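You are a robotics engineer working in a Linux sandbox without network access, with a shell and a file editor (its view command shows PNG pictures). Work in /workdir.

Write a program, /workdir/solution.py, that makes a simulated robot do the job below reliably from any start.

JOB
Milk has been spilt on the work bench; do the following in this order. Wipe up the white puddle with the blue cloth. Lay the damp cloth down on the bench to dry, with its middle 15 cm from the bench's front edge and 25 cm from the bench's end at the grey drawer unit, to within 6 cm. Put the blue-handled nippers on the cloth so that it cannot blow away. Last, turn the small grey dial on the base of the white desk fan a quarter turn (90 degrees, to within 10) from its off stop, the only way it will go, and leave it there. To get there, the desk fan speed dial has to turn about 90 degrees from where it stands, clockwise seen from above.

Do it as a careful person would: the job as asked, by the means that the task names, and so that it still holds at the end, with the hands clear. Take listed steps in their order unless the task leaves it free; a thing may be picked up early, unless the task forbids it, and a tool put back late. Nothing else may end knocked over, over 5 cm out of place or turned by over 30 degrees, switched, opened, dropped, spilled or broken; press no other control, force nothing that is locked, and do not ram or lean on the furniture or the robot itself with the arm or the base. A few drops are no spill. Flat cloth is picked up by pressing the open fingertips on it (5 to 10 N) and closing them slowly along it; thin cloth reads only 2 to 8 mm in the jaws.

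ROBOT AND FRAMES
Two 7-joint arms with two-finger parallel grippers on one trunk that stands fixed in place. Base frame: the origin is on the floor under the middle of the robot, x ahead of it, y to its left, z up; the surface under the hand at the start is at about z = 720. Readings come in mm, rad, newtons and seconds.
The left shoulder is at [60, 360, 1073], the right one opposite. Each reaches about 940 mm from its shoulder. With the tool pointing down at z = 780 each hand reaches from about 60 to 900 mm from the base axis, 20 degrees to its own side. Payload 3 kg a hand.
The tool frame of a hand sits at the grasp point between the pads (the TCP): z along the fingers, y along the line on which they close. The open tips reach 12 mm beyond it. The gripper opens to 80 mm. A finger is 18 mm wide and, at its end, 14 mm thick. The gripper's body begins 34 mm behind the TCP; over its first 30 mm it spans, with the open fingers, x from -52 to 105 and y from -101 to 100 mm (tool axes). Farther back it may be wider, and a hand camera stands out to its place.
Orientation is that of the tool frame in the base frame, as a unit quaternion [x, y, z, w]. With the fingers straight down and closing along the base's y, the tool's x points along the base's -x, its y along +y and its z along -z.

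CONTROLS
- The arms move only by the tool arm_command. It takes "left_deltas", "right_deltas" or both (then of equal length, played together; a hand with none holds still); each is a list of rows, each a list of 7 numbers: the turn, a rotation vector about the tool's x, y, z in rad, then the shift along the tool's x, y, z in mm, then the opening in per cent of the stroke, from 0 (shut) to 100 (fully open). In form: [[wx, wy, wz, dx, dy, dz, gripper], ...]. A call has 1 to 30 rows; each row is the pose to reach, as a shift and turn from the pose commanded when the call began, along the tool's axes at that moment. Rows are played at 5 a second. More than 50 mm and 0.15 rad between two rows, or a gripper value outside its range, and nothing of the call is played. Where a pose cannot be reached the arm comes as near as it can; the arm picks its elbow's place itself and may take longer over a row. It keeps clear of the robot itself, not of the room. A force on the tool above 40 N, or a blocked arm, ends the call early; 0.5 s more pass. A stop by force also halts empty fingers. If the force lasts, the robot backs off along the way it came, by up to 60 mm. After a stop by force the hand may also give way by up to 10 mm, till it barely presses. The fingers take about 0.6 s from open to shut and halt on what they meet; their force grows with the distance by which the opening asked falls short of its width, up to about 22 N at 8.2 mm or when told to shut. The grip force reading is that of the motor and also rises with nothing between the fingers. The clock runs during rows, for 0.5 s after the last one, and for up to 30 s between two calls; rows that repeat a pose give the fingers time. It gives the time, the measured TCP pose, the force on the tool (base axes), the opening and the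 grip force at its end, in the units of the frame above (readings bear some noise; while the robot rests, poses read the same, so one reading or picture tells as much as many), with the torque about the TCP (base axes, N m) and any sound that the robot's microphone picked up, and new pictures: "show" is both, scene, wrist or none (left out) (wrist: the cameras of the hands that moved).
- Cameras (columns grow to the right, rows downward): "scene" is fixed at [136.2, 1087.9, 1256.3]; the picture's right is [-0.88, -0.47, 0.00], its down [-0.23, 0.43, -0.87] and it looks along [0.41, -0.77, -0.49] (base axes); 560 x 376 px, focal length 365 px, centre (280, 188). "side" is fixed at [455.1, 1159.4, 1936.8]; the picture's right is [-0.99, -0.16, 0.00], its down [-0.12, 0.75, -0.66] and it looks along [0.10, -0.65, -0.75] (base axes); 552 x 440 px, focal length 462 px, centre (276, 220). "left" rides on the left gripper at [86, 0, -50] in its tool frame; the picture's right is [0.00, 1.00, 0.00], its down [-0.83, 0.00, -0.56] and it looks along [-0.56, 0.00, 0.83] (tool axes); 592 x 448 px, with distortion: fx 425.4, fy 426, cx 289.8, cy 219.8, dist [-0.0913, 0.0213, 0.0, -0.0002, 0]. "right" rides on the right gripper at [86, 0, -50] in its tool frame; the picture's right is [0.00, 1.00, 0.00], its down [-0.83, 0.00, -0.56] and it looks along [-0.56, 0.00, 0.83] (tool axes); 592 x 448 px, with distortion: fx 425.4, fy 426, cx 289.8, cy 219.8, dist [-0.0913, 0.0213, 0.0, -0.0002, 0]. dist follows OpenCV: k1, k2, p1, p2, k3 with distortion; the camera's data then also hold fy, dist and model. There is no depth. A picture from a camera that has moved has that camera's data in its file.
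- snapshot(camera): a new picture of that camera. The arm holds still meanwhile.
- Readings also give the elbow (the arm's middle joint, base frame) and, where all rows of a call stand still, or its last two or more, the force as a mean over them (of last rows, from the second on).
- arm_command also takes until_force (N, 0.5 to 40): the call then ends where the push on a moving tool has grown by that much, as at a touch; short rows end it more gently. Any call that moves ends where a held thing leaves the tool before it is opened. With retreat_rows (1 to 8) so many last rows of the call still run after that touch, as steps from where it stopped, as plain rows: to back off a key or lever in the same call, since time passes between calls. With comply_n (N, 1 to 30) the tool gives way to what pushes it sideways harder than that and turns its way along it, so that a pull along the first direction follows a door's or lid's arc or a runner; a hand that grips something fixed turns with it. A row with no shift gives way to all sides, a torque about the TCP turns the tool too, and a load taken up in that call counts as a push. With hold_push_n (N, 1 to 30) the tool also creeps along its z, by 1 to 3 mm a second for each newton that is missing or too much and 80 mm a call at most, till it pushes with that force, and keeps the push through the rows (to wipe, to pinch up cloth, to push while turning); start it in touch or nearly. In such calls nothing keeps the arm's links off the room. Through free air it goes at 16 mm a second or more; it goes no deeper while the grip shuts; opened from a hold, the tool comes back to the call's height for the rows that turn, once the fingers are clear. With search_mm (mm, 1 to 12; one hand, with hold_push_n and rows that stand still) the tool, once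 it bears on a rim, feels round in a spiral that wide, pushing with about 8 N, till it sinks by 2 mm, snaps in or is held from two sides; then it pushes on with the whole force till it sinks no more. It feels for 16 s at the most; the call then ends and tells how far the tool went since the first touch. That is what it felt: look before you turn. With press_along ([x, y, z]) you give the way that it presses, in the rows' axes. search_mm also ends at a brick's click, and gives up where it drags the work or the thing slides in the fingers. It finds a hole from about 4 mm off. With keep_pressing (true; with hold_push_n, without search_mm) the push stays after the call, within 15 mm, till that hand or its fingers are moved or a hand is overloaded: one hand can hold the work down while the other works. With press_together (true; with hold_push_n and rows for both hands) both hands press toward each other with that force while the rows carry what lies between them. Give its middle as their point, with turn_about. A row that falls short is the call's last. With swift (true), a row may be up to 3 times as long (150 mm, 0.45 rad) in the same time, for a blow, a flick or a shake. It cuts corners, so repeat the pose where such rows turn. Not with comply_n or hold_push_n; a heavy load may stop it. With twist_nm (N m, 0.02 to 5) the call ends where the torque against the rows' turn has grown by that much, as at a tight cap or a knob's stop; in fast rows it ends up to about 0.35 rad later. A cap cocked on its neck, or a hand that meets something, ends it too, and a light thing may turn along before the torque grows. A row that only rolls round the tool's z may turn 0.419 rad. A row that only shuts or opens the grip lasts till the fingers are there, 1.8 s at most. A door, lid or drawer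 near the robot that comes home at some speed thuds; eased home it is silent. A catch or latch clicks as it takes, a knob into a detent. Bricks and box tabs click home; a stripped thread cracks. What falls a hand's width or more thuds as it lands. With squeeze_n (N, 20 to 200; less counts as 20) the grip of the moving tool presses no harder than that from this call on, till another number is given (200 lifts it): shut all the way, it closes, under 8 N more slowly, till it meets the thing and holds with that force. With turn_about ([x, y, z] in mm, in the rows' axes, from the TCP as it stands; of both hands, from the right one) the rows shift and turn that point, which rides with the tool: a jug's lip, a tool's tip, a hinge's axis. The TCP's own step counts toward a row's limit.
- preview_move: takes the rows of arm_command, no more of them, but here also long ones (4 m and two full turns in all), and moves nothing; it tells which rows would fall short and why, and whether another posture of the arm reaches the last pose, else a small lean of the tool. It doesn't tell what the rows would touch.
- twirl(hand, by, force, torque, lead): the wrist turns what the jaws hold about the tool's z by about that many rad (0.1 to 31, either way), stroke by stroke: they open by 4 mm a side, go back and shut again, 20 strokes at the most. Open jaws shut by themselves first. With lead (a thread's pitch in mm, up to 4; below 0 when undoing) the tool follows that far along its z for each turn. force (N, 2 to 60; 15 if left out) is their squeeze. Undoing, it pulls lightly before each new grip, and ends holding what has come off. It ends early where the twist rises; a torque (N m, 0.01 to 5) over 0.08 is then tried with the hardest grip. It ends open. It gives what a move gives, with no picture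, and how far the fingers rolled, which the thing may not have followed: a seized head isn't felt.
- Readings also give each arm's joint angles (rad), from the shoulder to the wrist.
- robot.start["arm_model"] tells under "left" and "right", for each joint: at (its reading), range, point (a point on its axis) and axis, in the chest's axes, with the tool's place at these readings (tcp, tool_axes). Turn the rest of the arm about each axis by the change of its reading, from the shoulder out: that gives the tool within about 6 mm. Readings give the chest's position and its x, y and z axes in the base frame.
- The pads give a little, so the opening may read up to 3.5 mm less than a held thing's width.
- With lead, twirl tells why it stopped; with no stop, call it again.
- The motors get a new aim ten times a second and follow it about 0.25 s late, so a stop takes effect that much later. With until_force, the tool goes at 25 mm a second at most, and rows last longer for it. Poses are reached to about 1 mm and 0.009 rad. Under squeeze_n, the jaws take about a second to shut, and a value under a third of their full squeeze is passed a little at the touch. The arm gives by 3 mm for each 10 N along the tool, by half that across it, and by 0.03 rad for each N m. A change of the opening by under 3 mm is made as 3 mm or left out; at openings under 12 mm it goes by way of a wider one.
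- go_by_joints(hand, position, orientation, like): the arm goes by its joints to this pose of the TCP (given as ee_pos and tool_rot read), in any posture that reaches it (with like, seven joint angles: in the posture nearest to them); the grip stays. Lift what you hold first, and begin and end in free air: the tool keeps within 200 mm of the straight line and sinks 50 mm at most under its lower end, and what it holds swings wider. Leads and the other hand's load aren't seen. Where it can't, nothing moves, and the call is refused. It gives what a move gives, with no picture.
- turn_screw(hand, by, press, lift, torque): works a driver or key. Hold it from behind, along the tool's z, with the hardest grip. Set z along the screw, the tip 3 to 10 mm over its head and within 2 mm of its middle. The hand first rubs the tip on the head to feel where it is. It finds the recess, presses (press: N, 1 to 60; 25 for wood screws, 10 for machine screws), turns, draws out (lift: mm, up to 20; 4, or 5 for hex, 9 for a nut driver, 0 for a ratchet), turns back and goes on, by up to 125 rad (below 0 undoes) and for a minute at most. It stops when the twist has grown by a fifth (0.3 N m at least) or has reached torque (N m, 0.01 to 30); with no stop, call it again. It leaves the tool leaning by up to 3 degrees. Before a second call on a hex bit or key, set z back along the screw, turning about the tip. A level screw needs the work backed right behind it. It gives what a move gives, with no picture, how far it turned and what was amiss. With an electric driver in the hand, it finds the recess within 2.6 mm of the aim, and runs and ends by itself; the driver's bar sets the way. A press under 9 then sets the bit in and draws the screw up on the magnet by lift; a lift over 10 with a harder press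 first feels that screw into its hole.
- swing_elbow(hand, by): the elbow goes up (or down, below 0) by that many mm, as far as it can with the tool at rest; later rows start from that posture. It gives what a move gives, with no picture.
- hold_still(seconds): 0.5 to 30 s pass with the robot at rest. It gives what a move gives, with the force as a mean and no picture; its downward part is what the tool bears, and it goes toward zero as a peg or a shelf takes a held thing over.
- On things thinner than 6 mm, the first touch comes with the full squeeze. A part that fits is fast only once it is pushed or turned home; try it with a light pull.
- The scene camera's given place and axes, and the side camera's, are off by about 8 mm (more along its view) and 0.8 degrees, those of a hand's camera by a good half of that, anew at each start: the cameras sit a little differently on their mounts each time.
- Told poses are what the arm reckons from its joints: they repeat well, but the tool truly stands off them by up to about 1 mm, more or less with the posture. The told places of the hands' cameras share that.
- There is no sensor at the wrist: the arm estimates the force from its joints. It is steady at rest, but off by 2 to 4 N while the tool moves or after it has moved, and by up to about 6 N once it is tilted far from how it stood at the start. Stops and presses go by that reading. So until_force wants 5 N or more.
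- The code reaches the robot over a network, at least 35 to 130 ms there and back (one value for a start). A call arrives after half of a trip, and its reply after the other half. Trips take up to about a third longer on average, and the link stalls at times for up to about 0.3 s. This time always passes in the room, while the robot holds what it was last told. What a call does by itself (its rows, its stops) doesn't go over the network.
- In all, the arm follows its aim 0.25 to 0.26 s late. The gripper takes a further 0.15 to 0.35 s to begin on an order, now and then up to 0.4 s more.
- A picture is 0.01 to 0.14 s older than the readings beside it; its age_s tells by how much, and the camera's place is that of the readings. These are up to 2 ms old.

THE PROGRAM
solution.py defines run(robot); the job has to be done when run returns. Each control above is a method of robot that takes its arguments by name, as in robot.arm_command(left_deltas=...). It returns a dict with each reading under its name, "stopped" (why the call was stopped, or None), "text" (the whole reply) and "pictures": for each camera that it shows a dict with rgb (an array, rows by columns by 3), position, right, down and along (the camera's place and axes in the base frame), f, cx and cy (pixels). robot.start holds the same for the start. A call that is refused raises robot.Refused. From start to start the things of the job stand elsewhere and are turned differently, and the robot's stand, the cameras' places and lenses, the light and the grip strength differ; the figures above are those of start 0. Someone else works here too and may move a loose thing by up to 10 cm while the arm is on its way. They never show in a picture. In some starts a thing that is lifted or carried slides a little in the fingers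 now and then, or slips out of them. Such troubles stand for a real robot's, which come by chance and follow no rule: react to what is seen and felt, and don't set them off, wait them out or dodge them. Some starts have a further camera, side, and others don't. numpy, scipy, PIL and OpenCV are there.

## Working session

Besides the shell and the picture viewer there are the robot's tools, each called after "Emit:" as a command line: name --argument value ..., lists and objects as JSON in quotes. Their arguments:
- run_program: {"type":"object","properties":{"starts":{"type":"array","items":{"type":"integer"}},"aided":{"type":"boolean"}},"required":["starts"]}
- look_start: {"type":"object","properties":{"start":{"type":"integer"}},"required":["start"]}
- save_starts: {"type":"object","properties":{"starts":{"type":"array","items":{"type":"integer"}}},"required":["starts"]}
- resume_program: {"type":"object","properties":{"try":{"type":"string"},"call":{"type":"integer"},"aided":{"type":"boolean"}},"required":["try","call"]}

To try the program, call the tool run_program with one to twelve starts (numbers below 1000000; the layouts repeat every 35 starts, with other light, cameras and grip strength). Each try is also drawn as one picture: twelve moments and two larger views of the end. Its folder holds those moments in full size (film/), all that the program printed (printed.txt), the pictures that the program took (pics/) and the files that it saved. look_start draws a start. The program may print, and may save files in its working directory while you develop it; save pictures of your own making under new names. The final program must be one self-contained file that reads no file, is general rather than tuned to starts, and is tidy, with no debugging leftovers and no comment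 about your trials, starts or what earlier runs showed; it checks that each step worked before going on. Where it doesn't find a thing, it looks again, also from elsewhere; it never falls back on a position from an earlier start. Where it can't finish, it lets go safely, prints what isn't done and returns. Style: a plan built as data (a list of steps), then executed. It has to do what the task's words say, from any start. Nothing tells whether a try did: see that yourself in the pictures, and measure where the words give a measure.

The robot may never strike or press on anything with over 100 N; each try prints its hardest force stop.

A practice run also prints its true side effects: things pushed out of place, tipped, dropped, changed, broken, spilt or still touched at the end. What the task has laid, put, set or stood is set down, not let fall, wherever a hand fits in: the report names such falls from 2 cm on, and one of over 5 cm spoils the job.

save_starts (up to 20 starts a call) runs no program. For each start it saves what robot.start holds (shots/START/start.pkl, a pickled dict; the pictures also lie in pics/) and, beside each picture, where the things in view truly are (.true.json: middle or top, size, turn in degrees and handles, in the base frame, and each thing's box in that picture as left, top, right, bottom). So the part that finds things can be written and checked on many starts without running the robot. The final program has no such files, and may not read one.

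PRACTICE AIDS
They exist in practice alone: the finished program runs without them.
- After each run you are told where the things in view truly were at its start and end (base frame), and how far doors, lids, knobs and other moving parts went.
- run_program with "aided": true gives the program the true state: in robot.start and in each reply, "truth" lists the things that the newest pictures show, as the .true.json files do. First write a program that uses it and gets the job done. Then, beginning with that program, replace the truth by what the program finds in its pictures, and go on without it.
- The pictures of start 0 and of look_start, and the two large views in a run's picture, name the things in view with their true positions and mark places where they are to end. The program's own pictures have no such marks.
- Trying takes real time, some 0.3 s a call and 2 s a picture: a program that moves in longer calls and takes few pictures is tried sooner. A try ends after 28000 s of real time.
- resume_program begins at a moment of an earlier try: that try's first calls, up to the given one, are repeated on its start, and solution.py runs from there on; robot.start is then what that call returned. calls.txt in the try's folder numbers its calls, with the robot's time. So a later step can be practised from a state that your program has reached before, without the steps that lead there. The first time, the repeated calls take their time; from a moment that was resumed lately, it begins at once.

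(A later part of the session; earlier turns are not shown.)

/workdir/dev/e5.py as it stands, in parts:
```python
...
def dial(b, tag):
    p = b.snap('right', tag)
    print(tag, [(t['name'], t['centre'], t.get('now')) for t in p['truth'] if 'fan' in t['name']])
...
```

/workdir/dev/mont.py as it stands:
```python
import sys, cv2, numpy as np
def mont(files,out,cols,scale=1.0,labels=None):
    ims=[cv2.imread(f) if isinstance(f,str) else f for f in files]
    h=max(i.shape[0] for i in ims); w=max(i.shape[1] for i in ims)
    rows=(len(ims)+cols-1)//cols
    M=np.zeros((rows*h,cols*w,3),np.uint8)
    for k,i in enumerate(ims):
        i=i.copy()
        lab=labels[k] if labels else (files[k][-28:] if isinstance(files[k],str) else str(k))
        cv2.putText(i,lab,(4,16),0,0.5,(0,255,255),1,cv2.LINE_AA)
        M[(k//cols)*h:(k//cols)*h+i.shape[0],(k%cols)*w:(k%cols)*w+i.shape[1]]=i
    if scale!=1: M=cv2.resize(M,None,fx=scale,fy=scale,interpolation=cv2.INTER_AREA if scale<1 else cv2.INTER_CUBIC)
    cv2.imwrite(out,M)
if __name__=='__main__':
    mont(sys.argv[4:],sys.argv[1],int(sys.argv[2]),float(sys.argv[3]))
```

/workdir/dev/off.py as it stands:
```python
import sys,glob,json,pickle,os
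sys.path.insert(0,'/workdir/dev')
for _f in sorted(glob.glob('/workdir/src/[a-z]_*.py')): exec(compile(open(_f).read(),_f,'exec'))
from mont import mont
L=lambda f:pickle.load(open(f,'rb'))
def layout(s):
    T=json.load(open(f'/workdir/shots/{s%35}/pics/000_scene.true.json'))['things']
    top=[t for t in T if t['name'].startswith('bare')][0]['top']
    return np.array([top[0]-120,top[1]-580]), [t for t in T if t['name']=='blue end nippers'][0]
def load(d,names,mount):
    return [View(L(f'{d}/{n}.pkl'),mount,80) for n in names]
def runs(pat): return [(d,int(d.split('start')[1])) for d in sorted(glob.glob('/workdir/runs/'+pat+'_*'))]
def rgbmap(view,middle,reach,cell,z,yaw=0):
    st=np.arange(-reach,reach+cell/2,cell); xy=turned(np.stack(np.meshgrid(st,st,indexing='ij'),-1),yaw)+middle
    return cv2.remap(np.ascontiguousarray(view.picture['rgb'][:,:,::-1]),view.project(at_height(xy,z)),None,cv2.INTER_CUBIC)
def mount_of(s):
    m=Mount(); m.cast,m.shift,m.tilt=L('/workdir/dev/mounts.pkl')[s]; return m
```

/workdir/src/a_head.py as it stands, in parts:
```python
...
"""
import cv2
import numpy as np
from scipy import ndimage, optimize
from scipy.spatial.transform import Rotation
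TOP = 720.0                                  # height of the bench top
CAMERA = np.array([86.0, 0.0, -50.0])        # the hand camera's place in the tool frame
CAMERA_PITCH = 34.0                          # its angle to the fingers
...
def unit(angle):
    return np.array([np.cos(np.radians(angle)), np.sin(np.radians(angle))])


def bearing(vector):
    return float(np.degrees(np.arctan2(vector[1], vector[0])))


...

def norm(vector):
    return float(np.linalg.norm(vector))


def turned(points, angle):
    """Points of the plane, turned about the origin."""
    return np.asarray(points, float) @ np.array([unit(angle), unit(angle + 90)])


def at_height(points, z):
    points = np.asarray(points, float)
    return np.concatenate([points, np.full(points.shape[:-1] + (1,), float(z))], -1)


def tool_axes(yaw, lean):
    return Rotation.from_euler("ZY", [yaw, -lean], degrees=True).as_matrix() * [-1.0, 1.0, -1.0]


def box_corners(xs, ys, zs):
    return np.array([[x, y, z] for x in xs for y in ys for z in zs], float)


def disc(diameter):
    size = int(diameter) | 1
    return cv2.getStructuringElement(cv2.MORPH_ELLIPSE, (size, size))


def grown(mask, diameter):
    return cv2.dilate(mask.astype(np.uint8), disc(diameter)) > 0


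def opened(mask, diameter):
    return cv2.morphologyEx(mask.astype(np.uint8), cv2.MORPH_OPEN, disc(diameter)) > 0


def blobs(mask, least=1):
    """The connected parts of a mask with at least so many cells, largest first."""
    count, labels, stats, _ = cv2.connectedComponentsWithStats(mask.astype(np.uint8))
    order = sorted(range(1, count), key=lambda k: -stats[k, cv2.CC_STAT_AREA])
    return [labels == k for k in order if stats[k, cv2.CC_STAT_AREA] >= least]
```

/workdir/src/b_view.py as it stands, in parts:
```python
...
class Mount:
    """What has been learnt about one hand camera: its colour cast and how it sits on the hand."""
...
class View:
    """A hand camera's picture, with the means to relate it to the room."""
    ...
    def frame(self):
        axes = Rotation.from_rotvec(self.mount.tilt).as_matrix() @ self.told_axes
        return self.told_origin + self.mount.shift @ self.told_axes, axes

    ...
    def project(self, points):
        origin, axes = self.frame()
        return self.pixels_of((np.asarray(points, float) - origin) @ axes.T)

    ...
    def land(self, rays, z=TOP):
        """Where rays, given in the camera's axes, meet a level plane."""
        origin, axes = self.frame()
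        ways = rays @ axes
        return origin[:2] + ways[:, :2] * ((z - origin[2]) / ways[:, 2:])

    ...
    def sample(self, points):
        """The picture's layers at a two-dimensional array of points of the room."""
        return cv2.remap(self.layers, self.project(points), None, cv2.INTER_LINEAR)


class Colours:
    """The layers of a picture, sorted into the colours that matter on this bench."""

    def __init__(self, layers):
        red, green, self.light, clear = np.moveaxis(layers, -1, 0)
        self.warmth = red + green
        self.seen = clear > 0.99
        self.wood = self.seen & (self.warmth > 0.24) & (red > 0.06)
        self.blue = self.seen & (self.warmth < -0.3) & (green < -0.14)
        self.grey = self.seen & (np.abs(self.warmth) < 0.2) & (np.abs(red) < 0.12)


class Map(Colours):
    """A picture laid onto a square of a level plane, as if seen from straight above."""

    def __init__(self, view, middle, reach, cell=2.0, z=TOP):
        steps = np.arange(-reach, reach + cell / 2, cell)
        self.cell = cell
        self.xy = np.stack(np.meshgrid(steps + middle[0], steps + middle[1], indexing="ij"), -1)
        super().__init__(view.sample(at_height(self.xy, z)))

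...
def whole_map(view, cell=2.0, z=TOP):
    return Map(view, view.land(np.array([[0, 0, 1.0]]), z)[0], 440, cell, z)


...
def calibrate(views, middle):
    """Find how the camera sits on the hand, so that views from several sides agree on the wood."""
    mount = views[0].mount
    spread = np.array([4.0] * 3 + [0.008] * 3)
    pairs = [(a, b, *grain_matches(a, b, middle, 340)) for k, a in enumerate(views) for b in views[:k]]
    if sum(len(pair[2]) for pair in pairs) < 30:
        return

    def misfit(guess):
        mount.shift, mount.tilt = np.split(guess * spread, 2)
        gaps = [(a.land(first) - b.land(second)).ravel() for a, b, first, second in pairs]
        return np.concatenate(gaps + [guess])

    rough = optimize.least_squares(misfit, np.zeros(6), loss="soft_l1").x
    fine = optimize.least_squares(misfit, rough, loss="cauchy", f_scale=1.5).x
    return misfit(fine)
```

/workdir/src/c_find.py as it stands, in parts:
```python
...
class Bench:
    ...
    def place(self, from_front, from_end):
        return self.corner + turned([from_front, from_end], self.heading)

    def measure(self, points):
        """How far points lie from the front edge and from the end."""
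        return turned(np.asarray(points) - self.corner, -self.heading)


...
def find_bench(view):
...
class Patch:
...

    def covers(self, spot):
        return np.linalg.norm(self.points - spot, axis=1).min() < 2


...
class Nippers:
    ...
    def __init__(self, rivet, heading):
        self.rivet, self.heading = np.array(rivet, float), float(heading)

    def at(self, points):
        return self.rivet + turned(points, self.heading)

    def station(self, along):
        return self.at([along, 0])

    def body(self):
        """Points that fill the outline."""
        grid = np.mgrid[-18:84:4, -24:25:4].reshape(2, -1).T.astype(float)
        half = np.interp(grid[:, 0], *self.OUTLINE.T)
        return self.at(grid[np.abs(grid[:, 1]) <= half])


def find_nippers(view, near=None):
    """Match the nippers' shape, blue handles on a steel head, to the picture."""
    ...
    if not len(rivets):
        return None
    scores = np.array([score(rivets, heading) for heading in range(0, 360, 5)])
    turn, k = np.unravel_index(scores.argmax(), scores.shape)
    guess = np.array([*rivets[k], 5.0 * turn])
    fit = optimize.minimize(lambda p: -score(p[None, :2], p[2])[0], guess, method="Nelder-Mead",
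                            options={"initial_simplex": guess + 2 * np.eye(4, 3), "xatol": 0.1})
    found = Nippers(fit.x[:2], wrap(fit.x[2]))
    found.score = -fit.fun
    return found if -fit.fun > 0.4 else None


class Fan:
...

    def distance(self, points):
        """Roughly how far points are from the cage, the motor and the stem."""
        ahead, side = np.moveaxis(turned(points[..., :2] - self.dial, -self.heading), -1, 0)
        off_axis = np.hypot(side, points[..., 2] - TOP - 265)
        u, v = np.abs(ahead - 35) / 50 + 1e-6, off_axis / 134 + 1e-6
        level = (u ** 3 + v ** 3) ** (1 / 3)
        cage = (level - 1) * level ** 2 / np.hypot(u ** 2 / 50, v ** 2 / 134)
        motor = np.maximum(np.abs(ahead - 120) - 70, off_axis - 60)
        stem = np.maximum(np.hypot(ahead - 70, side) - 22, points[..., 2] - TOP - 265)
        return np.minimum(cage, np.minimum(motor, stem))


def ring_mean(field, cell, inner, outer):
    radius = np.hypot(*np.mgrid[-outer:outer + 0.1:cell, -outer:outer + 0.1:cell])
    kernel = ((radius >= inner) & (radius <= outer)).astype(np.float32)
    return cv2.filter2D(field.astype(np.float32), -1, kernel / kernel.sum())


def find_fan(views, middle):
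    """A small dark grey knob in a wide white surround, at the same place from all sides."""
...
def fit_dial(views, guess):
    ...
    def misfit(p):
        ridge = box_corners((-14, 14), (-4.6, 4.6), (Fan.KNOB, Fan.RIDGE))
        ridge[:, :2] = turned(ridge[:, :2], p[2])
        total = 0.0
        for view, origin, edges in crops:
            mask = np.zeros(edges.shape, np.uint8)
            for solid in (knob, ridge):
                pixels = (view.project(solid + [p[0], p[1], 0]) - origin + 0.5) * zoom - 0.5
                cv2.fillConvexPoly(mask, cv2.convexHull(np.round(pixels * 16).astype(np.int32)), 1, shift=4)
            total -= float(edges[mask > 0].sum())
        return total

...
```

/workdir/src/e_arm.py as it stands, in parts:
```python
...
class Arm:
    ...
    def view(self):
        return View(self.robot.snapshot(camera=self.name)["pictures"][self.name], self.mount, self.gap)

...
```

```bash
cd /workdir && cut -c1-190 runs/007_start26/printed.txt | sed -n '40,100p' | grep -v '>> stopped'; cat dev/e6.py; python3 - <<'EOF'
import pickle
l=pickle.load(open('/workdir/runs/011_start47/log.pkl','rb'))
print(l['log'][0]['rep']['text']); print(l['start']['arm_model']['right'])
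EOF
```

```text
t=41.0 right aim [ 473.6 -239.6  734.3] at [473.3, -240.1, 734.4] F [0.2, 0.1, -1.0] T [-0.08, 0.21, 0.04] gap 68.0 gf 0.1 stop None
t=43.9 right aim None at [473.3, -240.0, 734.3] F [0.3, 0.2, -1.0] T [-0.08, 0.19, 0.04] gap 22.2 gf 39.0 stop None
N21 [512.0, -228.0, 725.0] 13.0 0 [720.0, 730.0] ([481.0, -238.0, 725.0], -0.0)
t=45.4 right aim [ 473.6 -239.6  767.3] at [472.8, -239.9, 767.0] F [1.4, -0.2, -3.0] T [0.07, 0.2, 0.0] gap 22.2 gf 39.7 stop None
t=46.8 right aim [ 393.6 -239.6  767.3] at [393.7, -239.3, 767.3] F [1.5, -0.1, -1.1] T [-0.12, 0.26, -0.14] gap 22.2 gf 39.3 stop None
t=47.9 right aim [ 453.6 -239.6  767.3] at [453.7, -239.3, 767.7] F [-0.1, -0.1, -0.4] T [-0.08, -0.15, -0.09] gap 22.2 gf 39.9 stop None
N22 [493.0, -227.0, 758.0] 12.0 1 [753.0, 764.0] ([461.0, -237.0, 758.0], -0.0)
t=50.8 right aim [ 453.6 -239.6  727.3] at [454.0, -240.3, 734.0] F [0.5, 0.8, 0.7] T [-0.16, 0.14, -0.01] gap 22.2 gf 39.5 stop stopped in row 11 (right hand): the force on the tool changed
t=52.7 right aim None at [454.1, -240.3, 734.0] F [0.4, 0.7, 0.8] T [-0.16, 0.15, -0.02] gap 67.7 gf 0.0 stop None
    >> heard: thud
t=53.9 right aim [ 453.6 -239.6  820. ] at [453.1, -238.7, 819.8] F [1.4, 0.1, -1.2] T [0.07, 0.29, -0.1] gap 67.7 gf 0.1 stop None
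N9 [492.0, -224.0, 725.0] 20.0 0 [720.0, 730.0] ([462.0, -238.0, 725.0], 15.0)
t=55.5 right aim [ 600. -300.  900.] at [599.8, -300.5, 899.5] F [-0.7, 0.0, -0.6] T [-0.11, 0.11, 0.05] gap 67.7 gf 0.0 stop None
t=57.3 right aim [ 751.9 -334.4  843. ] at [752.6, -335.3, 845.3] F [-1.5, 0.1, 0.8] T [0.12, 0.11, -0.22] gap 55.7 gf 0.1 stop None
t=58.3 right aim [ 779.6 -323.   788. ] at [779.1, -322.2, 787.5] F [-0.1, -1.6, 1.0] T [0.12, 0.06, 0.2] gap 55.7 gf 0.1 stop None
K0 [('desk fan speed dial', [835.0, -300.0, 767.0], 0.0), ('desk fan', [905.0, -300.0, 919.0], None), ('desk fan vanes', [863.0, -300.0, 985.0], 0.0), ('desk fan plug', [1062.0, -130.0, 795.
t=60.1 right aim [ 831.3 -301.5  777. ] at [831.3, -301.5, 776.2] F [-1.3, -0.2, 0.5] T [-0.21, 0.11, 0.06] gap 55.7 gf 0.1 stop None
t=61.9 right aim [ 831.3 -301.5  765. ] at [832.4, -301.4, 770.1] F [0.4, -0.1, 1.2] T [-0.11, 0.24, -0.07] gap 55.7 gf 0.1 stop stopped in row 6 (right hand): the force on the tool changed 
t=62.7 right aim [ 831.3 -301.5  773. ] at [831.1, -301.1, 773.2] F [0.5, -0.1, -0.6] T [0.05, 0.16, -0.11] gap 55.7 gf 0.1 stop None
K1 [('desk fan speed dial', [835.0, -300.0, 767.0], 0.0), ('desk fan', [905.0, -300.0, 919.0], None), ('desk fan vanes', [863.0, -300.0, 985.0], 0.0), ('desk fan plug', [1062.0, -130.0, 795.
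t=65.0 right aim None at [831.2, -301.6, 773.2] F [2.2, -1.9, -0.6] T [0.04, 0.17, -0.13] gap 31.4 gf 40.3 stop None
t=68.5 right aim None at [831.3, -299.3, 774.4] F [-2.8, -0.8, -0.9] T [-0.12, 0.3, 0.03] gap 31.2 gf 39.7 stop None
    >> the right forearm leant on something, up to 25 N
K2 [('desk fan speed dial', [835.0, -300.0, 768.0], 44.8), ('desk fan', [905.0, -300.0, 920.0], None), ('desk fan vanes', [864.0, -300.0, 985.0], 820.0), ('desk fan plug', [1062.0, -130.0, 7
t=70.0 right aim None at [831.7, -298.6, 775.0] F [-0.8, -0.5, 0.0] T [-0.04, 0.03, -0.03] gap 56.2 gf 0.0 stop None
    >> the right forearm leant on something, up to 27 N
t=72.4 right aim None at [830.4, -300.6, 770.7] F [0.1, 0.6, 0.4] T [-0.08, 0.19, 0.12] gap 56.2 gf 0.1 stop None
    >> the right forearm leant on something, up to 9 N
t=73.3 right aim [ 831.3 -301.5  773. ] at [831.4, -302.2, 772.8] F [0.1, -0.5, -0.2] T [-0.22, 0.15, 0.05] gap 56.2 gf 0.1 stop None
K3 [('desk fan speed dial', [835.0, -300.0, 767.0], 44.9), ('desk fan', [905.0, -300.0, 919.0], None), ('desk fan vanes', [863.0, -300.0, 985.0], 12966.6), ('desk fan plug', [1062.0, -130.0,
t=75.8 right aim None at [831.2, -301.8, 773.1] F [0.1, -0.3, -0.5] T [-0.27, 0.02, 0.12] gap 31.4 gf 39.2 stop None
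t=79.4 right aim None at [830.9, -300.0, 774.1] F [-1.5, -2.1, 0.9] T [0.44, 0.48, -0.08] gap 31.5 gf 40.0 stop None
    >> heard: click
K4 [('desk fan speed dial', [834.0, -301.0, 767.0], 90.3), ('desk fan', [904.0, -300.0, 919.0], None), ('desk fan vanes', [863.0, -301.0, 985.0], 28056.1), ('desk fan plug', [1062.0, -130.0,
t=81.5 right aim None at [830.8, -300.0, 774.1] F [-0.2, -1.3, 0.9] T [-0.07, 0.04, -0.14] gap 56.3 gf 0.0 stop None
t=83.8 right aim None at [832.1, -298.0, 772.1] F [-0.2, -0.9, 0.9] T [0.09, 0.33, 0.05] gap 56.3 gf 0.0 stop None
t=85.0 right aim [ 775. -300.  788.] at [774.6, -301.1, 787.4] F [1.1, -0.6, 0.5] T [0.13, 0.31, 0.15] gap 56.3 gf 0.1 stop None
K5 [('desk fan speed dial', [834.0, -301.0, 767.0], 90.6), ('desk fan', [904.0, -300.0, 919.0], None), ('desk fan vanes', [863.0, -301.0, 985.0], 30880.6), ('desk fan plug', [1062.0, -130.0,
t=86.2 right aim [ 715. -300.  863.] at [714.3, -300.4, 863.4] F [0.5, -2.0, -0.3] T [0.15, 0.06, 0.19] gap 56.3 gf 0.1 stop None
K6 [('desk fan speed dial', [834.0, -301.0, 767.0], 90.6), ('desk fan', [904.0, -300.0, 919.0], None), ('desk fan vanes', [863.0, -301.0, 985.0], 30880.9), ('desk fan plug', [1062.0, -130.0,
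def squeeze(b, h, gs, push=7):
    R = b.rot(h)
    b.cmd(h, [[0,0,0,0,0,0,g] for g in gs], hold_push_n=push, press_along=[float(v) for v in R.T @ [0, 0, -1]])
def run(robot):
    b = Bot(robot)
    b.move('right', [400, -480, 1000], tool(0,0))
    b.view('right', [400, -480, 1000], yaw=90, pitch=50)
    R = tool(0, -15)
    b.move('left', [500, 248, 755], R)
    b.move('left', [500, 248, 725], R, step=5, until_force=6)
    slide(b, 'left', [[-155, 0]], step=12)
    b.move('left', b.pos('left') + [0,0,25], R)
    b.move('left', [395, 190, 755], R, grip=45)
    b.move('left', [395, 190, 725], R, step=5, until_force=6)
    squeeze(b, 'left', [45, 40, 35, 30, 25, 20, 15, 10, 5, 0, 0, 0])
    cloth(b, 'B1', 'right'); b.snap('left', 'C1')
    slide(b, 'left', [[0, -110]], step=10)
    slide(b, 'left', [[0, -180]], step=4)
    cloth(b, 'B2', 'right')
    b.move('left', b.pos('left') + [0,-20,30], R, step=8)
    cloth(b, 'B3', 'right')
    b.move('left', b.pos('left') + [0,-100,0], R, step=10)
    cloth(b, 'B4', 'right')
    b.move('left', b.pos('left') + [0,-25,-24], R, step=8)
    b.move('left', b.pos('left') + [0,0,-20], R, step=4, until_force=6)
    squeeze(b, 'left', [5, 10, 15, 20, 25, 30, 35, 40, 45, 45, 45])
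    b.move('left', b.pos('left') + [0,0,100], R)
    cloth(b, 'B5', 'right')
    b.view('left', [400, -100, 1150], name='B6')
    cloth(b, 'B7', 'left')
time: 2.2
left_ee_pos: [419.5, 419.8, 1049.3]
left_tool_rot: [0.0, 1.0, -0.002, 0.001]
left_force: [-0.1, 0.0, 1.3]
left_torque: [0.13, -0.1, -0.17]
left_finger_gap: 80.0
left_grasp_force: 0.0
left_joint angles: [-0.017, -0.557, -0.143, 2.667, -0.084, 1.026, -0.096]
left_elbow: [-38.2, 369.9, 1384.9]
right_ee_pos: [518.6, -277.4, 1100.7]
right_tool_rot: [0.0, 1.0, 0.0, 0.0]
right_force: [-0.5, -0.9, -1.3]
right_torque: [0.05, 0.12, -0.01]
right_finger_gap: 80.0
right_grasp_force: 0.0
right_joint angles: [0.087, -0.269, 0.084, 2.286, 0.024, 1.124, 0.159]
right_elbow: [55.1, -354.0, 1398.9]
left joints allow a turn about the tool's z of: [4.363, -3.142]
chest position: [0.2, -0.1, 1072.9]
chest axes: [[1.0, 0.0001, -0.0002], [-0.0001, 1.0, 0.0001], [0.0002, -0.0001, 1.0]]
{'at': [0.08796, -0.26896, 0.0843, 2.28603, 0.02461, 1.12329, 0.15865], 'range': [[-2.86234, 2.86234], [-1.72788, 1.72788], [-2.86234, 2.86234], [0.10472, 3.03687], [-2.86234, 2.86234], [-0.57596, 3.12414], [-3.64774, 2.07694]], 'point': [[60.0, -360.0, 0.0], [60.0, -360.0, 0.0], [-23.7, -367.4, 304.6], [54.7, -353.5, 326.5], [431.5, -291.2, 234.9], [431.5, -291.2, 234.9], [518.5, -277.3, 127.9]], 'axis': [[0.0, 0.0, 1.0], [-0.0878, 0.9961, 0.0], [-0.2648, -0.0233, 0.964], [-0.1683, 0.9855, -0.0224], [0.8905, 0.1423, -0.4322], [-0.1579, 0.9875, -0.0002], [0.0006, -0.0001, -1.0]], 'slides': [False, False, False, False, False, False, False], 'tcp': [518.5, -277.3, 27.9], 'tool_axes': [[-1.0, 0.0002, -0.0006], [0.0002, 1.0, -0.0001], [0.0006, -0.0001, -1.0]]}
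```

```bash
cd /workdir && python3 dev/clear.py | cut -c1-260; cat runs/007_start26/calls.txt | tail -22 | cut -c1-200; python3 - <<'EOF'
import json
T=json.load(open('/workdir/shots/0/pics/000_scene.true.json'))['things']
for t in T: print({k:v for k,v in t.items() if k in('name','centre','top','size','yaw','foot_top_z')})
EOF
```

```text
38 -45: 0 bx-cage | -35: 0 bx-cage | -25: 0 bx-cage | -10: 3 bx-cage | 0: 5 bx-cage | 10: 3 bx-cage | 25: 1 bx-cage | 35: 1 bx-cage | 45: 0 bx-cage | 60: 0 prot-cage
42 -45: 1 bx-cage | -35: 2 bx-cage | -25: 4 bx-cage | -10: 8 bx-cage | 0: 9 bx-cage | 10: 8 bx-cage | 25: 4 bx-cage | 35: 2 bx-cage | 45: 1 bx-cage | 60: 1 bx-cage
46 -45: 3 bx-cage | -35: 6 bx-cage | -25: 8 bx-cage | -10: 12 bx-cage | 0: 13 bx-cage | 10: 12 bx-cage | 25: 8 bx-cage | 35: 6 bx-cage | 45: 3 bx-cage | 60: 1 bx-cage
50 -45: 7 bx-cage | -35: 10 bx-cage | -25: 12 bx-cage | -10: 13 cam-bench | 0: 13 cam-bench | 10: 13 cam-bench | 25: 12 bx-cage | 35: 10 bx-cage | 45: 7 bx-cage | 60: 2 bx-cage
48 58.3 s arm_command
49 58.4 s snapshot
50 60.1 s arm_command
51 61.9 s arm_command
52 62.7 s arm_command
53 62.8 s snapshot
54 65.0 s arm_command
55 68.5 s arm_command
56 68.6 s snapshot
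57 70.0 s arm_command
58 72.4 s arm_command
59 73.3 s arm_command
60 73.4 s snapshot
61 75.8 s arm_command
62 79.4 s arm_command
63 79.5 s snapshot
64 81.5 s arm_command
65 83.8 s arm_command
66 85.0 s arm_command
67 85.1 s snapshot
68 86.2 s arm_command
69 86.3 s snapshot
{'name': 'microfibre cloth', 'centre': [553.0, 248.0, 723.0]}
{'name': 'bare front of the bench', 'top': [375.0, 130.0, 720.0], 'size': [1100.0, 240.0], 'yaw': -90.0}
{'name': 'blue end nippers', 'centre': [492.0, -310.0, 725.0], 'size': [100.0, 29.0, 10.0], 'yaw': 165.0, 'foot_top_z': [720.0, 730.0]}
{'name': 'desk fan speed dial', 'centre': [835.0, -300.0, 767.0]}
{'name': 'handle of the blue end nippers', 'centre': [495.0, -291.0, 725.0]}
{'name': 'desk fan vanes', 'centre': [863.0, -300.0, 985.0]}
{'name': 'spare end of the long tie wire', 'centre': [527.0, -96.0, 720.0]}
{'name': 'spare end of the long tie wire', 'centre': [547.0, -96.0, 720.0]}
{'name': 'spare end of the long tie wire', 'centre': [567.0, -96.0, 720.0]}
{'name': 'single runner', 'centre': [650.0, 70.0, 742.0], 'size': [22.0, 22.0, 44.0], 'yaw': -90.0, 'foot_top_z': [720.0, 763.0]}
{'name': 'green tub', 'centre': [720.0, -140.0, 753.0], 'size': [116.0, 113.0, 65.0], 'yaw': -90.0, 'foot_top_z': [720.0, 785.0]}
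{'name': 'spare end of the long tie wire', 'centre': [527.0, -79.0, 720.0]}
{'name': 'spare end of the long tie wire', 'centre': [547.0, -79.0, 720.0]}
{'name': 'spare end of the long tie wire', 'centre': [567.0, -79.0, 720.0]}
{'name': 'single notch', 'centre': [605.0, 70.0, 726.0], 'size': [24.0, 24.0, 13.0], 'yaw': -90.0, 'foot_top_z': [720.0, 733.0]}
{'name': 'single runner', 'centre': [650.0, 25.0, 742.0], 'size': [22.0, 22.0, 44.0], 'yaw': -70.0, 'foot_top_z': [720.0, 763.0]}
```

```bash
cd /workdir && cat dev/e8.py | tail -25; cat > /tmp/c1.py <<'EOF'
exec(open('/workdir/dev/off.py').read())
import matplotlib
EOF
cat > /tmp/c1.py <<'EOF'
exec(open('/workdir/dev/off.py').read())
for d,s in runs('010'):
    m=mount_of(s); C,n=layout(s)
    out=[]
    for name in ('B','N1','H1'):
        p=L(f'{d}/{name}.pkl'); v=View(p,m if name!='B' else Mount(),80)
        f=whole_map(v,1.5,TOP+5)
        if name=='B':
            big=blobs(opened(f.blue,15),1000)
            if not big: out.append('none'); continue
            k=cv2.erode(big[0].astype(np.uint8),disc(7))>0
        else:
            k=f.blue&(np.linalg.norm(f.xy-n['centre'][:2],axis=2)<60)
        w=np.percentile(f.light[f.wood],70)
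        out.append('%s w %s L %s'%(name,np.percentile(f.warmth[k],[1,25,50,75,99]).round(2),(np.percentile(f.light[k],[2,50,98])/w).round(2)))
    print(s,' | '.join(out))
EOF
python3 /tmp/c1.py
```

```text
    changes(b, 'start')
    snap0 = b.snap
    def snap(cam, name=None):
        p = snap0(cam, name); b.state['truth'] = p['truth']; changes(b, name); return p
    b.snap = snap
    top = truth(robot.start, 'bare front of the bench')['top']
    C = np.array([top[0] - 120, top[1] - 580, 720.])
    b.view('right', [400, -350, 1250], name='A')
    b.view('left', [430, 200, 1200], name='B')
    b.move('left', [420, 420, 1050], tool(0, 0))
    b.view('right', C + [300, 170, 380], 0, 20, 'V1')
    b.view('right', C + [190, -10, 330], 45, 38, 'V2')
    b.view('right', C + [120, 200, 300], 0, 45, 'V4')
    b.view('right', C + [300, 430, 330], -55, 35, 'V3')
    b.view('right', C + [365, 150, 230], 0, 45, 'D1')
    b.view('right', C + [385, 60, 210], 25, 48, 'D2')
    b.move('right', C + [250, 200, 250], tool(0, 0))
    n = b.seen['blue end nippers'][0]
    b.move('right', [min(n[0], C[0] + 430), n[1], 815], tool(0, 0)); b.snap('right', 'N1')
    b.move('right', C + [200, 100, 300], tool(0, 0))
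    c = b.seen['microfibre cloth'][0]
    b.move('left', [c[0] - 40, c[1], 850], tool(0, -15)); b.snap('left', 'H1')
    b.move('left', [c[0] - 40, c[1], 755], tool(0, -15)); b.snap('left', 'H2')
    b.move('left', [c[0] - 40, c[1], 950], tool(0, -15)); b.snap('scene', 'S')
    print('end', b.state['time'])Traceback (most recent call last):
  File "/tmp/c1.py", line 15, in <module>
    out.append('%s w %s L %s'%(name,np.percentile(f.warmth[k],[1,25,50,75,99]).round(2),(np.percentile(f.light[k],[2,50,98])/w).round(2)))
                                    ~~~~~~~~~~~~~^^^^^^^^^^^^^^^^^^^^^^^^^^^^^
    return _quantile_unchecked(
        a, q, axis, out, overwrite_input, method, keepdims, weights)
    return _ureduce(a,
                    func=_quantile_ureduce_func,
    ...<5 lines>...
                    overwrite_input=overwrite_input,
                    method=method)
    r = func(a, **kwargs)
    result = _quantile(arr,
                       quantiles=q,
    ...<2 lines>...
                       out=out,
                       weights=wgt)
    slices_having_nans = np.isnan(arr[-1, ...])
                                  ~~~^^^^^^^^^
IndexError: index -1 is out of bounds for axis 0 with size 0
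```

```bash
cd /workdir && sed -i "s/for name in ('B','N1','H1')/for name in ('B','N1','V1')/; s/^        w=np.percentile/        if not k.any(): continue\n        w=np.percentile/" /tmp/c1.py && python3 /tmp/c1.py
```

```text
42 B w [-1.15 -1.12 -1.11 -1.11 -1.08] L [0.55 0.59 0.63] | N1 w [-1.15 -1.08 -0.98 -0.86 -0.34] L [0.57 0.91 1.19] | V1 w [-1.1  -1.02 -0.87 -0.67 -0.32] L [0.48 0.91 1.17]
45 B w [-1.12 -1.1  -1.09 -1.08 -1.04] L [0.59 0.62 0.66] | N1 w [-1.15 -1.07 -0.96 -0.78 -0.34] L [0.64 1.13 1.58] | V1 w [-1.11 -0.97 -0.87 -0.72 -0.32] L [0.49 0.73 0.95]
48 B w [-1.17 -1.14 -1.13 -1.12 -1.09] L [0.56 0.61 0.65] | N1 w [-1.11 -1.02 -0.93 -0.8  -0.34] L [0.44 0.71 0.93] | V1 w [-1.13 -1.01 -0.94 -0.78 -0.32] L [0.56 0.86 1.03]
49 B w [-1.13 -1.11 -1.1  -1.09 -1.08] L [0.58 0.63 0.65] | N1 w [-1.19 -1.08 -1.04 -0.95 -0.35] L [0.36 0.96 1.22] | V1 w [-1.18 -1.13 -1.07 -0.78 -0.33] L [0.45 0.71 0.8 ]
51 B w [-1.15 -1.13 -1.13 -1.12 -1.11] L [0.62 0.65 0.68] | N1 w [-1.13 -1.06 -1.01 -0.89 -0.35] L [0.4  0.7  0.86] | V1 w [-1.19 -1.14 -1.1  -0.87 -0.35] L [0.49 0.74 0.86]
53 B w [-1.14 -1.13 -1.12 -1.11 -1.09] L [0.54 0.59 0.63] | N1 w [-1.15 -1.08 -0.97 -0.84 -0.36] L [0.44 0.71 0.88]
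57 B w [-1.13 -1.11 -1.1  -1.1  -1.07] L [0.54 0.58 0.62] | N1 w [-1.16 -1.08 -0.98 -0.86 -0.33] L [0.55 0.88 1.19] | V1 w [-1.12 -1.03 -0.84 -0.71 -0.34] L [0.48 0.93 1.16]
60 B w [-1.14 -1.1  -1.09 -1.08 -1.04] L [0.59 0.66 0.69] | N1 w [-1.17 -1.09 -0.99 -0.88 -0.31] L [0.5  0.81 1.07]
63 B w [-1.16 -1.13 -1.12 -1.11 -1.07] L [0.6  0.65 0.68] | N1 w [-1.11 -1.03 -0.96 -0.85 -0.36] L [0.46 0.7  0.84]
65 B w [-1.16 -1.14 -1.13 -1.12 -1.1 ] L [0.56 0.62 0.67] | N1 w [-1.17 -1.13 -1.11 -0.96 -0.35] L [0.48 0.88 1.05] | V1 w [-1.1  -1.02 -0.92 -0.8  -0.33] L [0.49 0.93 1.13]
68 B w [-1.15 -1.12 -1.11 -1.1  -1.07] L [0.58 0.65 0.69] | N1 w [-1.15 -1.08 -1.05 -0.87 -0.34] L [0.42 1.08 1.39] | V1 w [-1.11 -1.05 -0.95 -0.71 -0.33] L [0.5  0.79 1.02]
79 B w [-1.14 -1.13 -1.12 -1.12 -1.1 ] L [0.61 0.63 0.66] | N1 w [-1.17 -1.1  -1.04 -0.9  -0.38] L [0.6  1.11 1.58] | V1 w [-1.11 -1.05 -0.95 -0.71 -0.35] L [0.56 0.74 0.96]
```

```bash
cd /workdir && python3 - <<'EOF'
import re
def sub(path, old, new):
    s=open(path).read(); assert s.count(old)==1,(path,old,s.count(old)); open(path,'w').write(s.replace(old,new))
sub('src/a_head.py','import cv2\n','from collections import namedtuple\nfrom itertools import product\n\nimport cv2\n')
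sub('src/a_head.py','CAMERA = np','TRAVEL = TOP + 260                           # a height at which the hands pass over what stands on it\nTIP = 12.0                                   # how far the fingertips reach beyond the tool point\nCAMERA = np')
sub('src/a_head.py','''def box_corners(xs, ys, zs):
    return np.array([[x, y, z] for x in xs for y in ys for z in zs], float)
''','''def lattice(*steps):
    return np.array(list(product(*steps)), float)
''')
for f in ('src/b_view.py','src/c_find.py'):
    s=open(f).read().replace('box_corners','lattice'); open(f,'w').write(s)
sub('src/b_view.py','    return misfit(fine)\n','    mount.shift, mount.tilt = np.split(fine * spread, 2)\n')
sub('src/b_view.py','spread = np.array([4.0] * 3 + [0.008] * 3)','spread = np.array([4.0, 4.0, 8.0, 0.008, 0.008, 0.008])')
sub('src/b_view.py','''    def __init__(self, layers):
        red,''','''    def __init__(self, layers):
        self.layers = layers
        red,''')
sub('src/b_view.py','''cell=2.0, z=TOP):
        steps = np.arange(-reach, reach + cell / 2, cell)
        self.cell = cell
        self.xy = np.stack(np.meshgrid(steps + middle[0], steps + middle[1], indexing="ij"), -1)
''','''cell=2.0, z=TOP, turn=0.0):
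        steps = np.arange(-reach, reach + cell / 2, cell)
        self.cell = cell
        self.xy = middle + turned(np.stack(np.meshgrid(steps, steps, indexing="ij"), -1), turn)
''')
sub('src/b_view.py','''        return cv2.remap(self.layers, self.project(points), None, cv2.INTER_LINEAR)
''','''        return cv2.remap(self.layers, self.project(points), None, cv2.INTER_LINEAR)

    def colours_at(self, spots, z):
        return Colours(self.sample(at_height(spots, z)[None])[0])
''')
sub('src/c_find.py','''    def covers(self, spot):
        return np.linalg.norm(self.points - spot, axis=1).min() < 2
''','''    def side_facing(self, heading):
        """The direction in which the side faces that comes nearest to a heading."""
        return quarter_turned(cv2.minAreaRect(self.points.astype(np.float32))[2], heading)

    def depth_of(self, points):
        """How far inside the outline the outermost of some points lies."""
        outline = cv2.convexHull(self.points.astype(np.float32))
        return min(cv2.pointPolygonTest(outline, tuple(map(float, point)), True) for point in points)
''')
sub('src/a_head.py','''def norm(vector):''','''def quarter_turned(angle, about):
    """The angle plus as many quarter turns as bring it nearest to another."""
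    return (angle - about + 45.0) % 90.0 - 45.0 + about


def norm(vector):''')
sub('src/c_find.py','''        self.rivet, self.heading = np.array(rivet, float), float(heading)

    def at''','''        self.rivet, self.heading = np.array(rivet, float), float(heading)
        self.middle = self.station(self.MIDDLE)
        self.whole = False

    def at''')
sub('src/c_find.py','''    found.score = -fit.fun
''','''    found.score = -fit.fun
    found.whole = -fit.fun > 1.0 and view.colours_at(found.body(), TOP + 7).seen.mean() > 0.95
''')
s=open('src/c_find.py').read()
a=s.index('    def distance(self, points):'); b=s.index('def ring_mean')
s=s[:a]+'''    def cage(self):
        """Points on the cage, which juts out over the dial."""
        depth, angle = lattice(np.sin(np.radians(np.arange(-90, 91, 6))), np.arange(0, 360, 5)).T
        side, up = 134 * np.cbrt(1 - np.abs(depth) ** 3) * unit(angle)
        front = lattice([-1], np.arange(-72, 73, 12), np.arange(-72, 73, 12))
        depth, side, up = np.concatenate([np.column_stack([depth, side, up]), front]).T
        return np.column_stack([self.dial + turned(np.column_stack([35 + 50 * depth, side]), self.heading), TOP + 265 + up])


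'''+s[b:]
open('src/c_find.py','w').write(s)
EOF
cat > src/d_room.py <<'EOF'


# ---------------------------------------------------------------- free space

def find_clutter(first, second, bench):
    """Points on what stands on the bench, from two views that were taken side by side."""
    origin = first.frame()[0]
    baseline = (second.frame()[0] - origin)[:2]
    middle = first.land(np.array([[0, 0, 1.0]]))[0]
    maps = [Map(view, middle, 380, 1.0, TOP, bearing(baseline) - 90) for view in (first, second)]
    images = [np.clip(np.dstack([128 + 60 * flat.layers[..., :2], 80 * np.log(flat.light + 12) - 200]), 0, 255)
              for flat in maps]
    matcher = cv2.StereoSGBM_create(-4, 32, 5, P1=600, P2=2400, disp12MaxDiff=1, preFilterCap=31, uniquenessRatio=10,
                                    speckleWindowSize=40, speckleRange=1, mode=cv2.STEREO_SGBM_MODE_HH)
    shift = matcher.compute(*(image.astype(np.uint8) for image in images)) / 16.0
    flat = maps[0]
    matched = (shift > -4) & flat.seen & maps[1].seen
    solid = opened(flat.seen & ~flat.wood, 5)
    bare = matched & ~grown(solid, 25)
    plane = at_height(flat.xy - middle, 1)
    shift -= plane @ np.linalg.lstsq(plane[bare], np.clip(shift[bare], -2, 2), rcond=None)[0]
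    share = np.where(matched, shift, 0) / (norm(baseline) + np.abs(shift))
    heights = np.maximum(share * (origin[2] - TOP), 8)
    standing = solid | (grown(solid, 9) & (heights > 16))
    points = np.dstack([flat.xy + (origin[:2] - flat.xy) * share[..., None], TOP + heights])[standing]
    points = points[(bench.measure(points[:, :2]) > 10).all(1)]
    points = points[np.argsort(-points[:, 2])]
    return points[np.unique(points[:, :2] // 4, axis=0, return_index=True)[1]]


def hand_shape(opening, load=0.0):
    """Boxes in the tool frame that hold the hand and all above it, and what juts out between the fingers."""
    boxes = [[(-9, 9), (-opening / 2 - 14, opening / 2 + 14), TIP],
             [(-11, 11), (-opening / 2 - 28, opening / 2 + 28), -8],
             [(-24, 24), (-101, 101), -34],
             [(-54, 0), (-20, 20), -46],
             [(0, 111), (-18, 18), -49],
             [(-50, 50), (-95, 50), -110],
             [(-load, load), (-22, 22), TIP + 4 if load else TIP]]
    return np.array([[[x[0], y[0], -500], [x[1], y[1], z]] for x, y, z in boxes])


class Room:
    """What the hands have to keep clear of: the clutter, the fan and the furniture beyond the bench's end."""

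    AMPLE = 25.0

    def __init__(self, clutter, bench, fan):
        beyond = lattice(np.arange(100, 700, 12), [-100], TOP + np.arange(0, 190, 12))
        beyond[:, :2] = bench.corner + turned(beyond[:, :2], bench.heading)
        self.clutter = clutter
        self.fixed = np.concatenate([fan.cage(), beyond])

    def leave_out(self, nippers):
        away = spatial.cKDTree(nippers.body()).query(self.clutter[:, :2])[0]
        self.clutter = self.clutter[(away > 9) | (self.clutter[:, 2] > TOP + 22)]

    def clearance(self, poses, shape):
        points = np.concatenate([self.clutter, self.fixed])
        least = self.AMPLE
        for pose in poses:
            near = points[np.linalg.norm(points[:, :2] - pose[:2], axis=1) < 180]
            local = ((near - pose[:3]) @ tool_axes(*pose[3:]))[:, None]
            outside = np.maximum(shape[:, 0] - local, local - shape[:, 1])
            gaps = np.linalg.norm(np.maximum(outside, 0), axis=2) + np.minimum(outside.max(2), 0)
            least = gaps.min(initial=least)
        return least
EOF
sed -i 's/^from scipy import ndimage, optimize$/from scipy import ndimage, optimize, spatial/' src/a_head.py
cat > /tmp/s3.py <<'EOF'
exec(open('/workdir/dev/off.py').read())
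import time
out=[]
for s in (47,66,64):
    d=f'runs/011_start{s}'
    log=L(d+'/log.pkl')['log']
    pics=[e['rep']['pictures']['right'] for e in log if e['call']=='snapshot']
    m=Mount(); V=[View(p,m,80) for p in pics]
    b=find_bench(V[0]); calibrate(V[:5],b.place(300,250)); b=find_bench(V[0])
    t=time.time(); P=find_clutter(V[3],V[4],b); print(len(P),time.time()-t)
    fan=find_fan(V[1:5],b.place(450,250)); print(fan.dial,fan.heading,layout(s)[0]+[580,150])
    R=Room(P,b,fan); n=find_nippers(V[4]); print(n.middle,n.heading,n.score,n.whole,layout(s)[1]['centre'])
    if n.whole: R.leave_out(n)
    G=np.full((160,160),-10.0); c=((b.measure(R.clutter[:,:2])+[-150,20])/4).round().astype(int); k=((c>=0)&(c<160)).all(1)
    np.maximum.at(G,tuple(c[k].T),R.clutter[k,2]-TOP)
    im=cv2.applyColorMap(np.clip((G+10)*2.3,0,255).astype(np.uint8),cv2.COLORMAP_TURBO)
    out.append(cv2.resize(im,None,fx=3,fy=3,interpolation=cv2.INTER_NEAREST))
    t=time.time(); print(R.clearance([np.array([*n.middle,734,n.heading,0])]*100,hand_shape(66)),time.time()-t)
mont(out,'view/a.png',3)
EOF
python3 /tmp/s3.py
```

```text
6887 0.35466837882995605
[ 786.25481589 -300.46006578] 4.0 [ 785. -300.]
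[ 636.01674132 -293.75927829] -30.167224513226984 1.7366549968719482 True [639.0, -288.0, 725.0]
-2.982849647800336 0.1411151885986328
6817 0.3415651321411133
[ 836.22429519 -301.6769299 ] 4.0 [ 835. -300.]
[ 701.77875665 -376.38101288] 18.57602362042678 1.7425127029418945 True [698.0, -369.0, 725.0]
25.0 0.1310279369354248
6854 0.29009366035461426
[ 785.9131436  -250.00795832] 3.0 [ 785. -250.]
[454.15036785 -29.39575265] -159.17412630262595 1.5869412422180176 True [455.0, -37.0, 725.0]
25.0 0.0321660041809082
```

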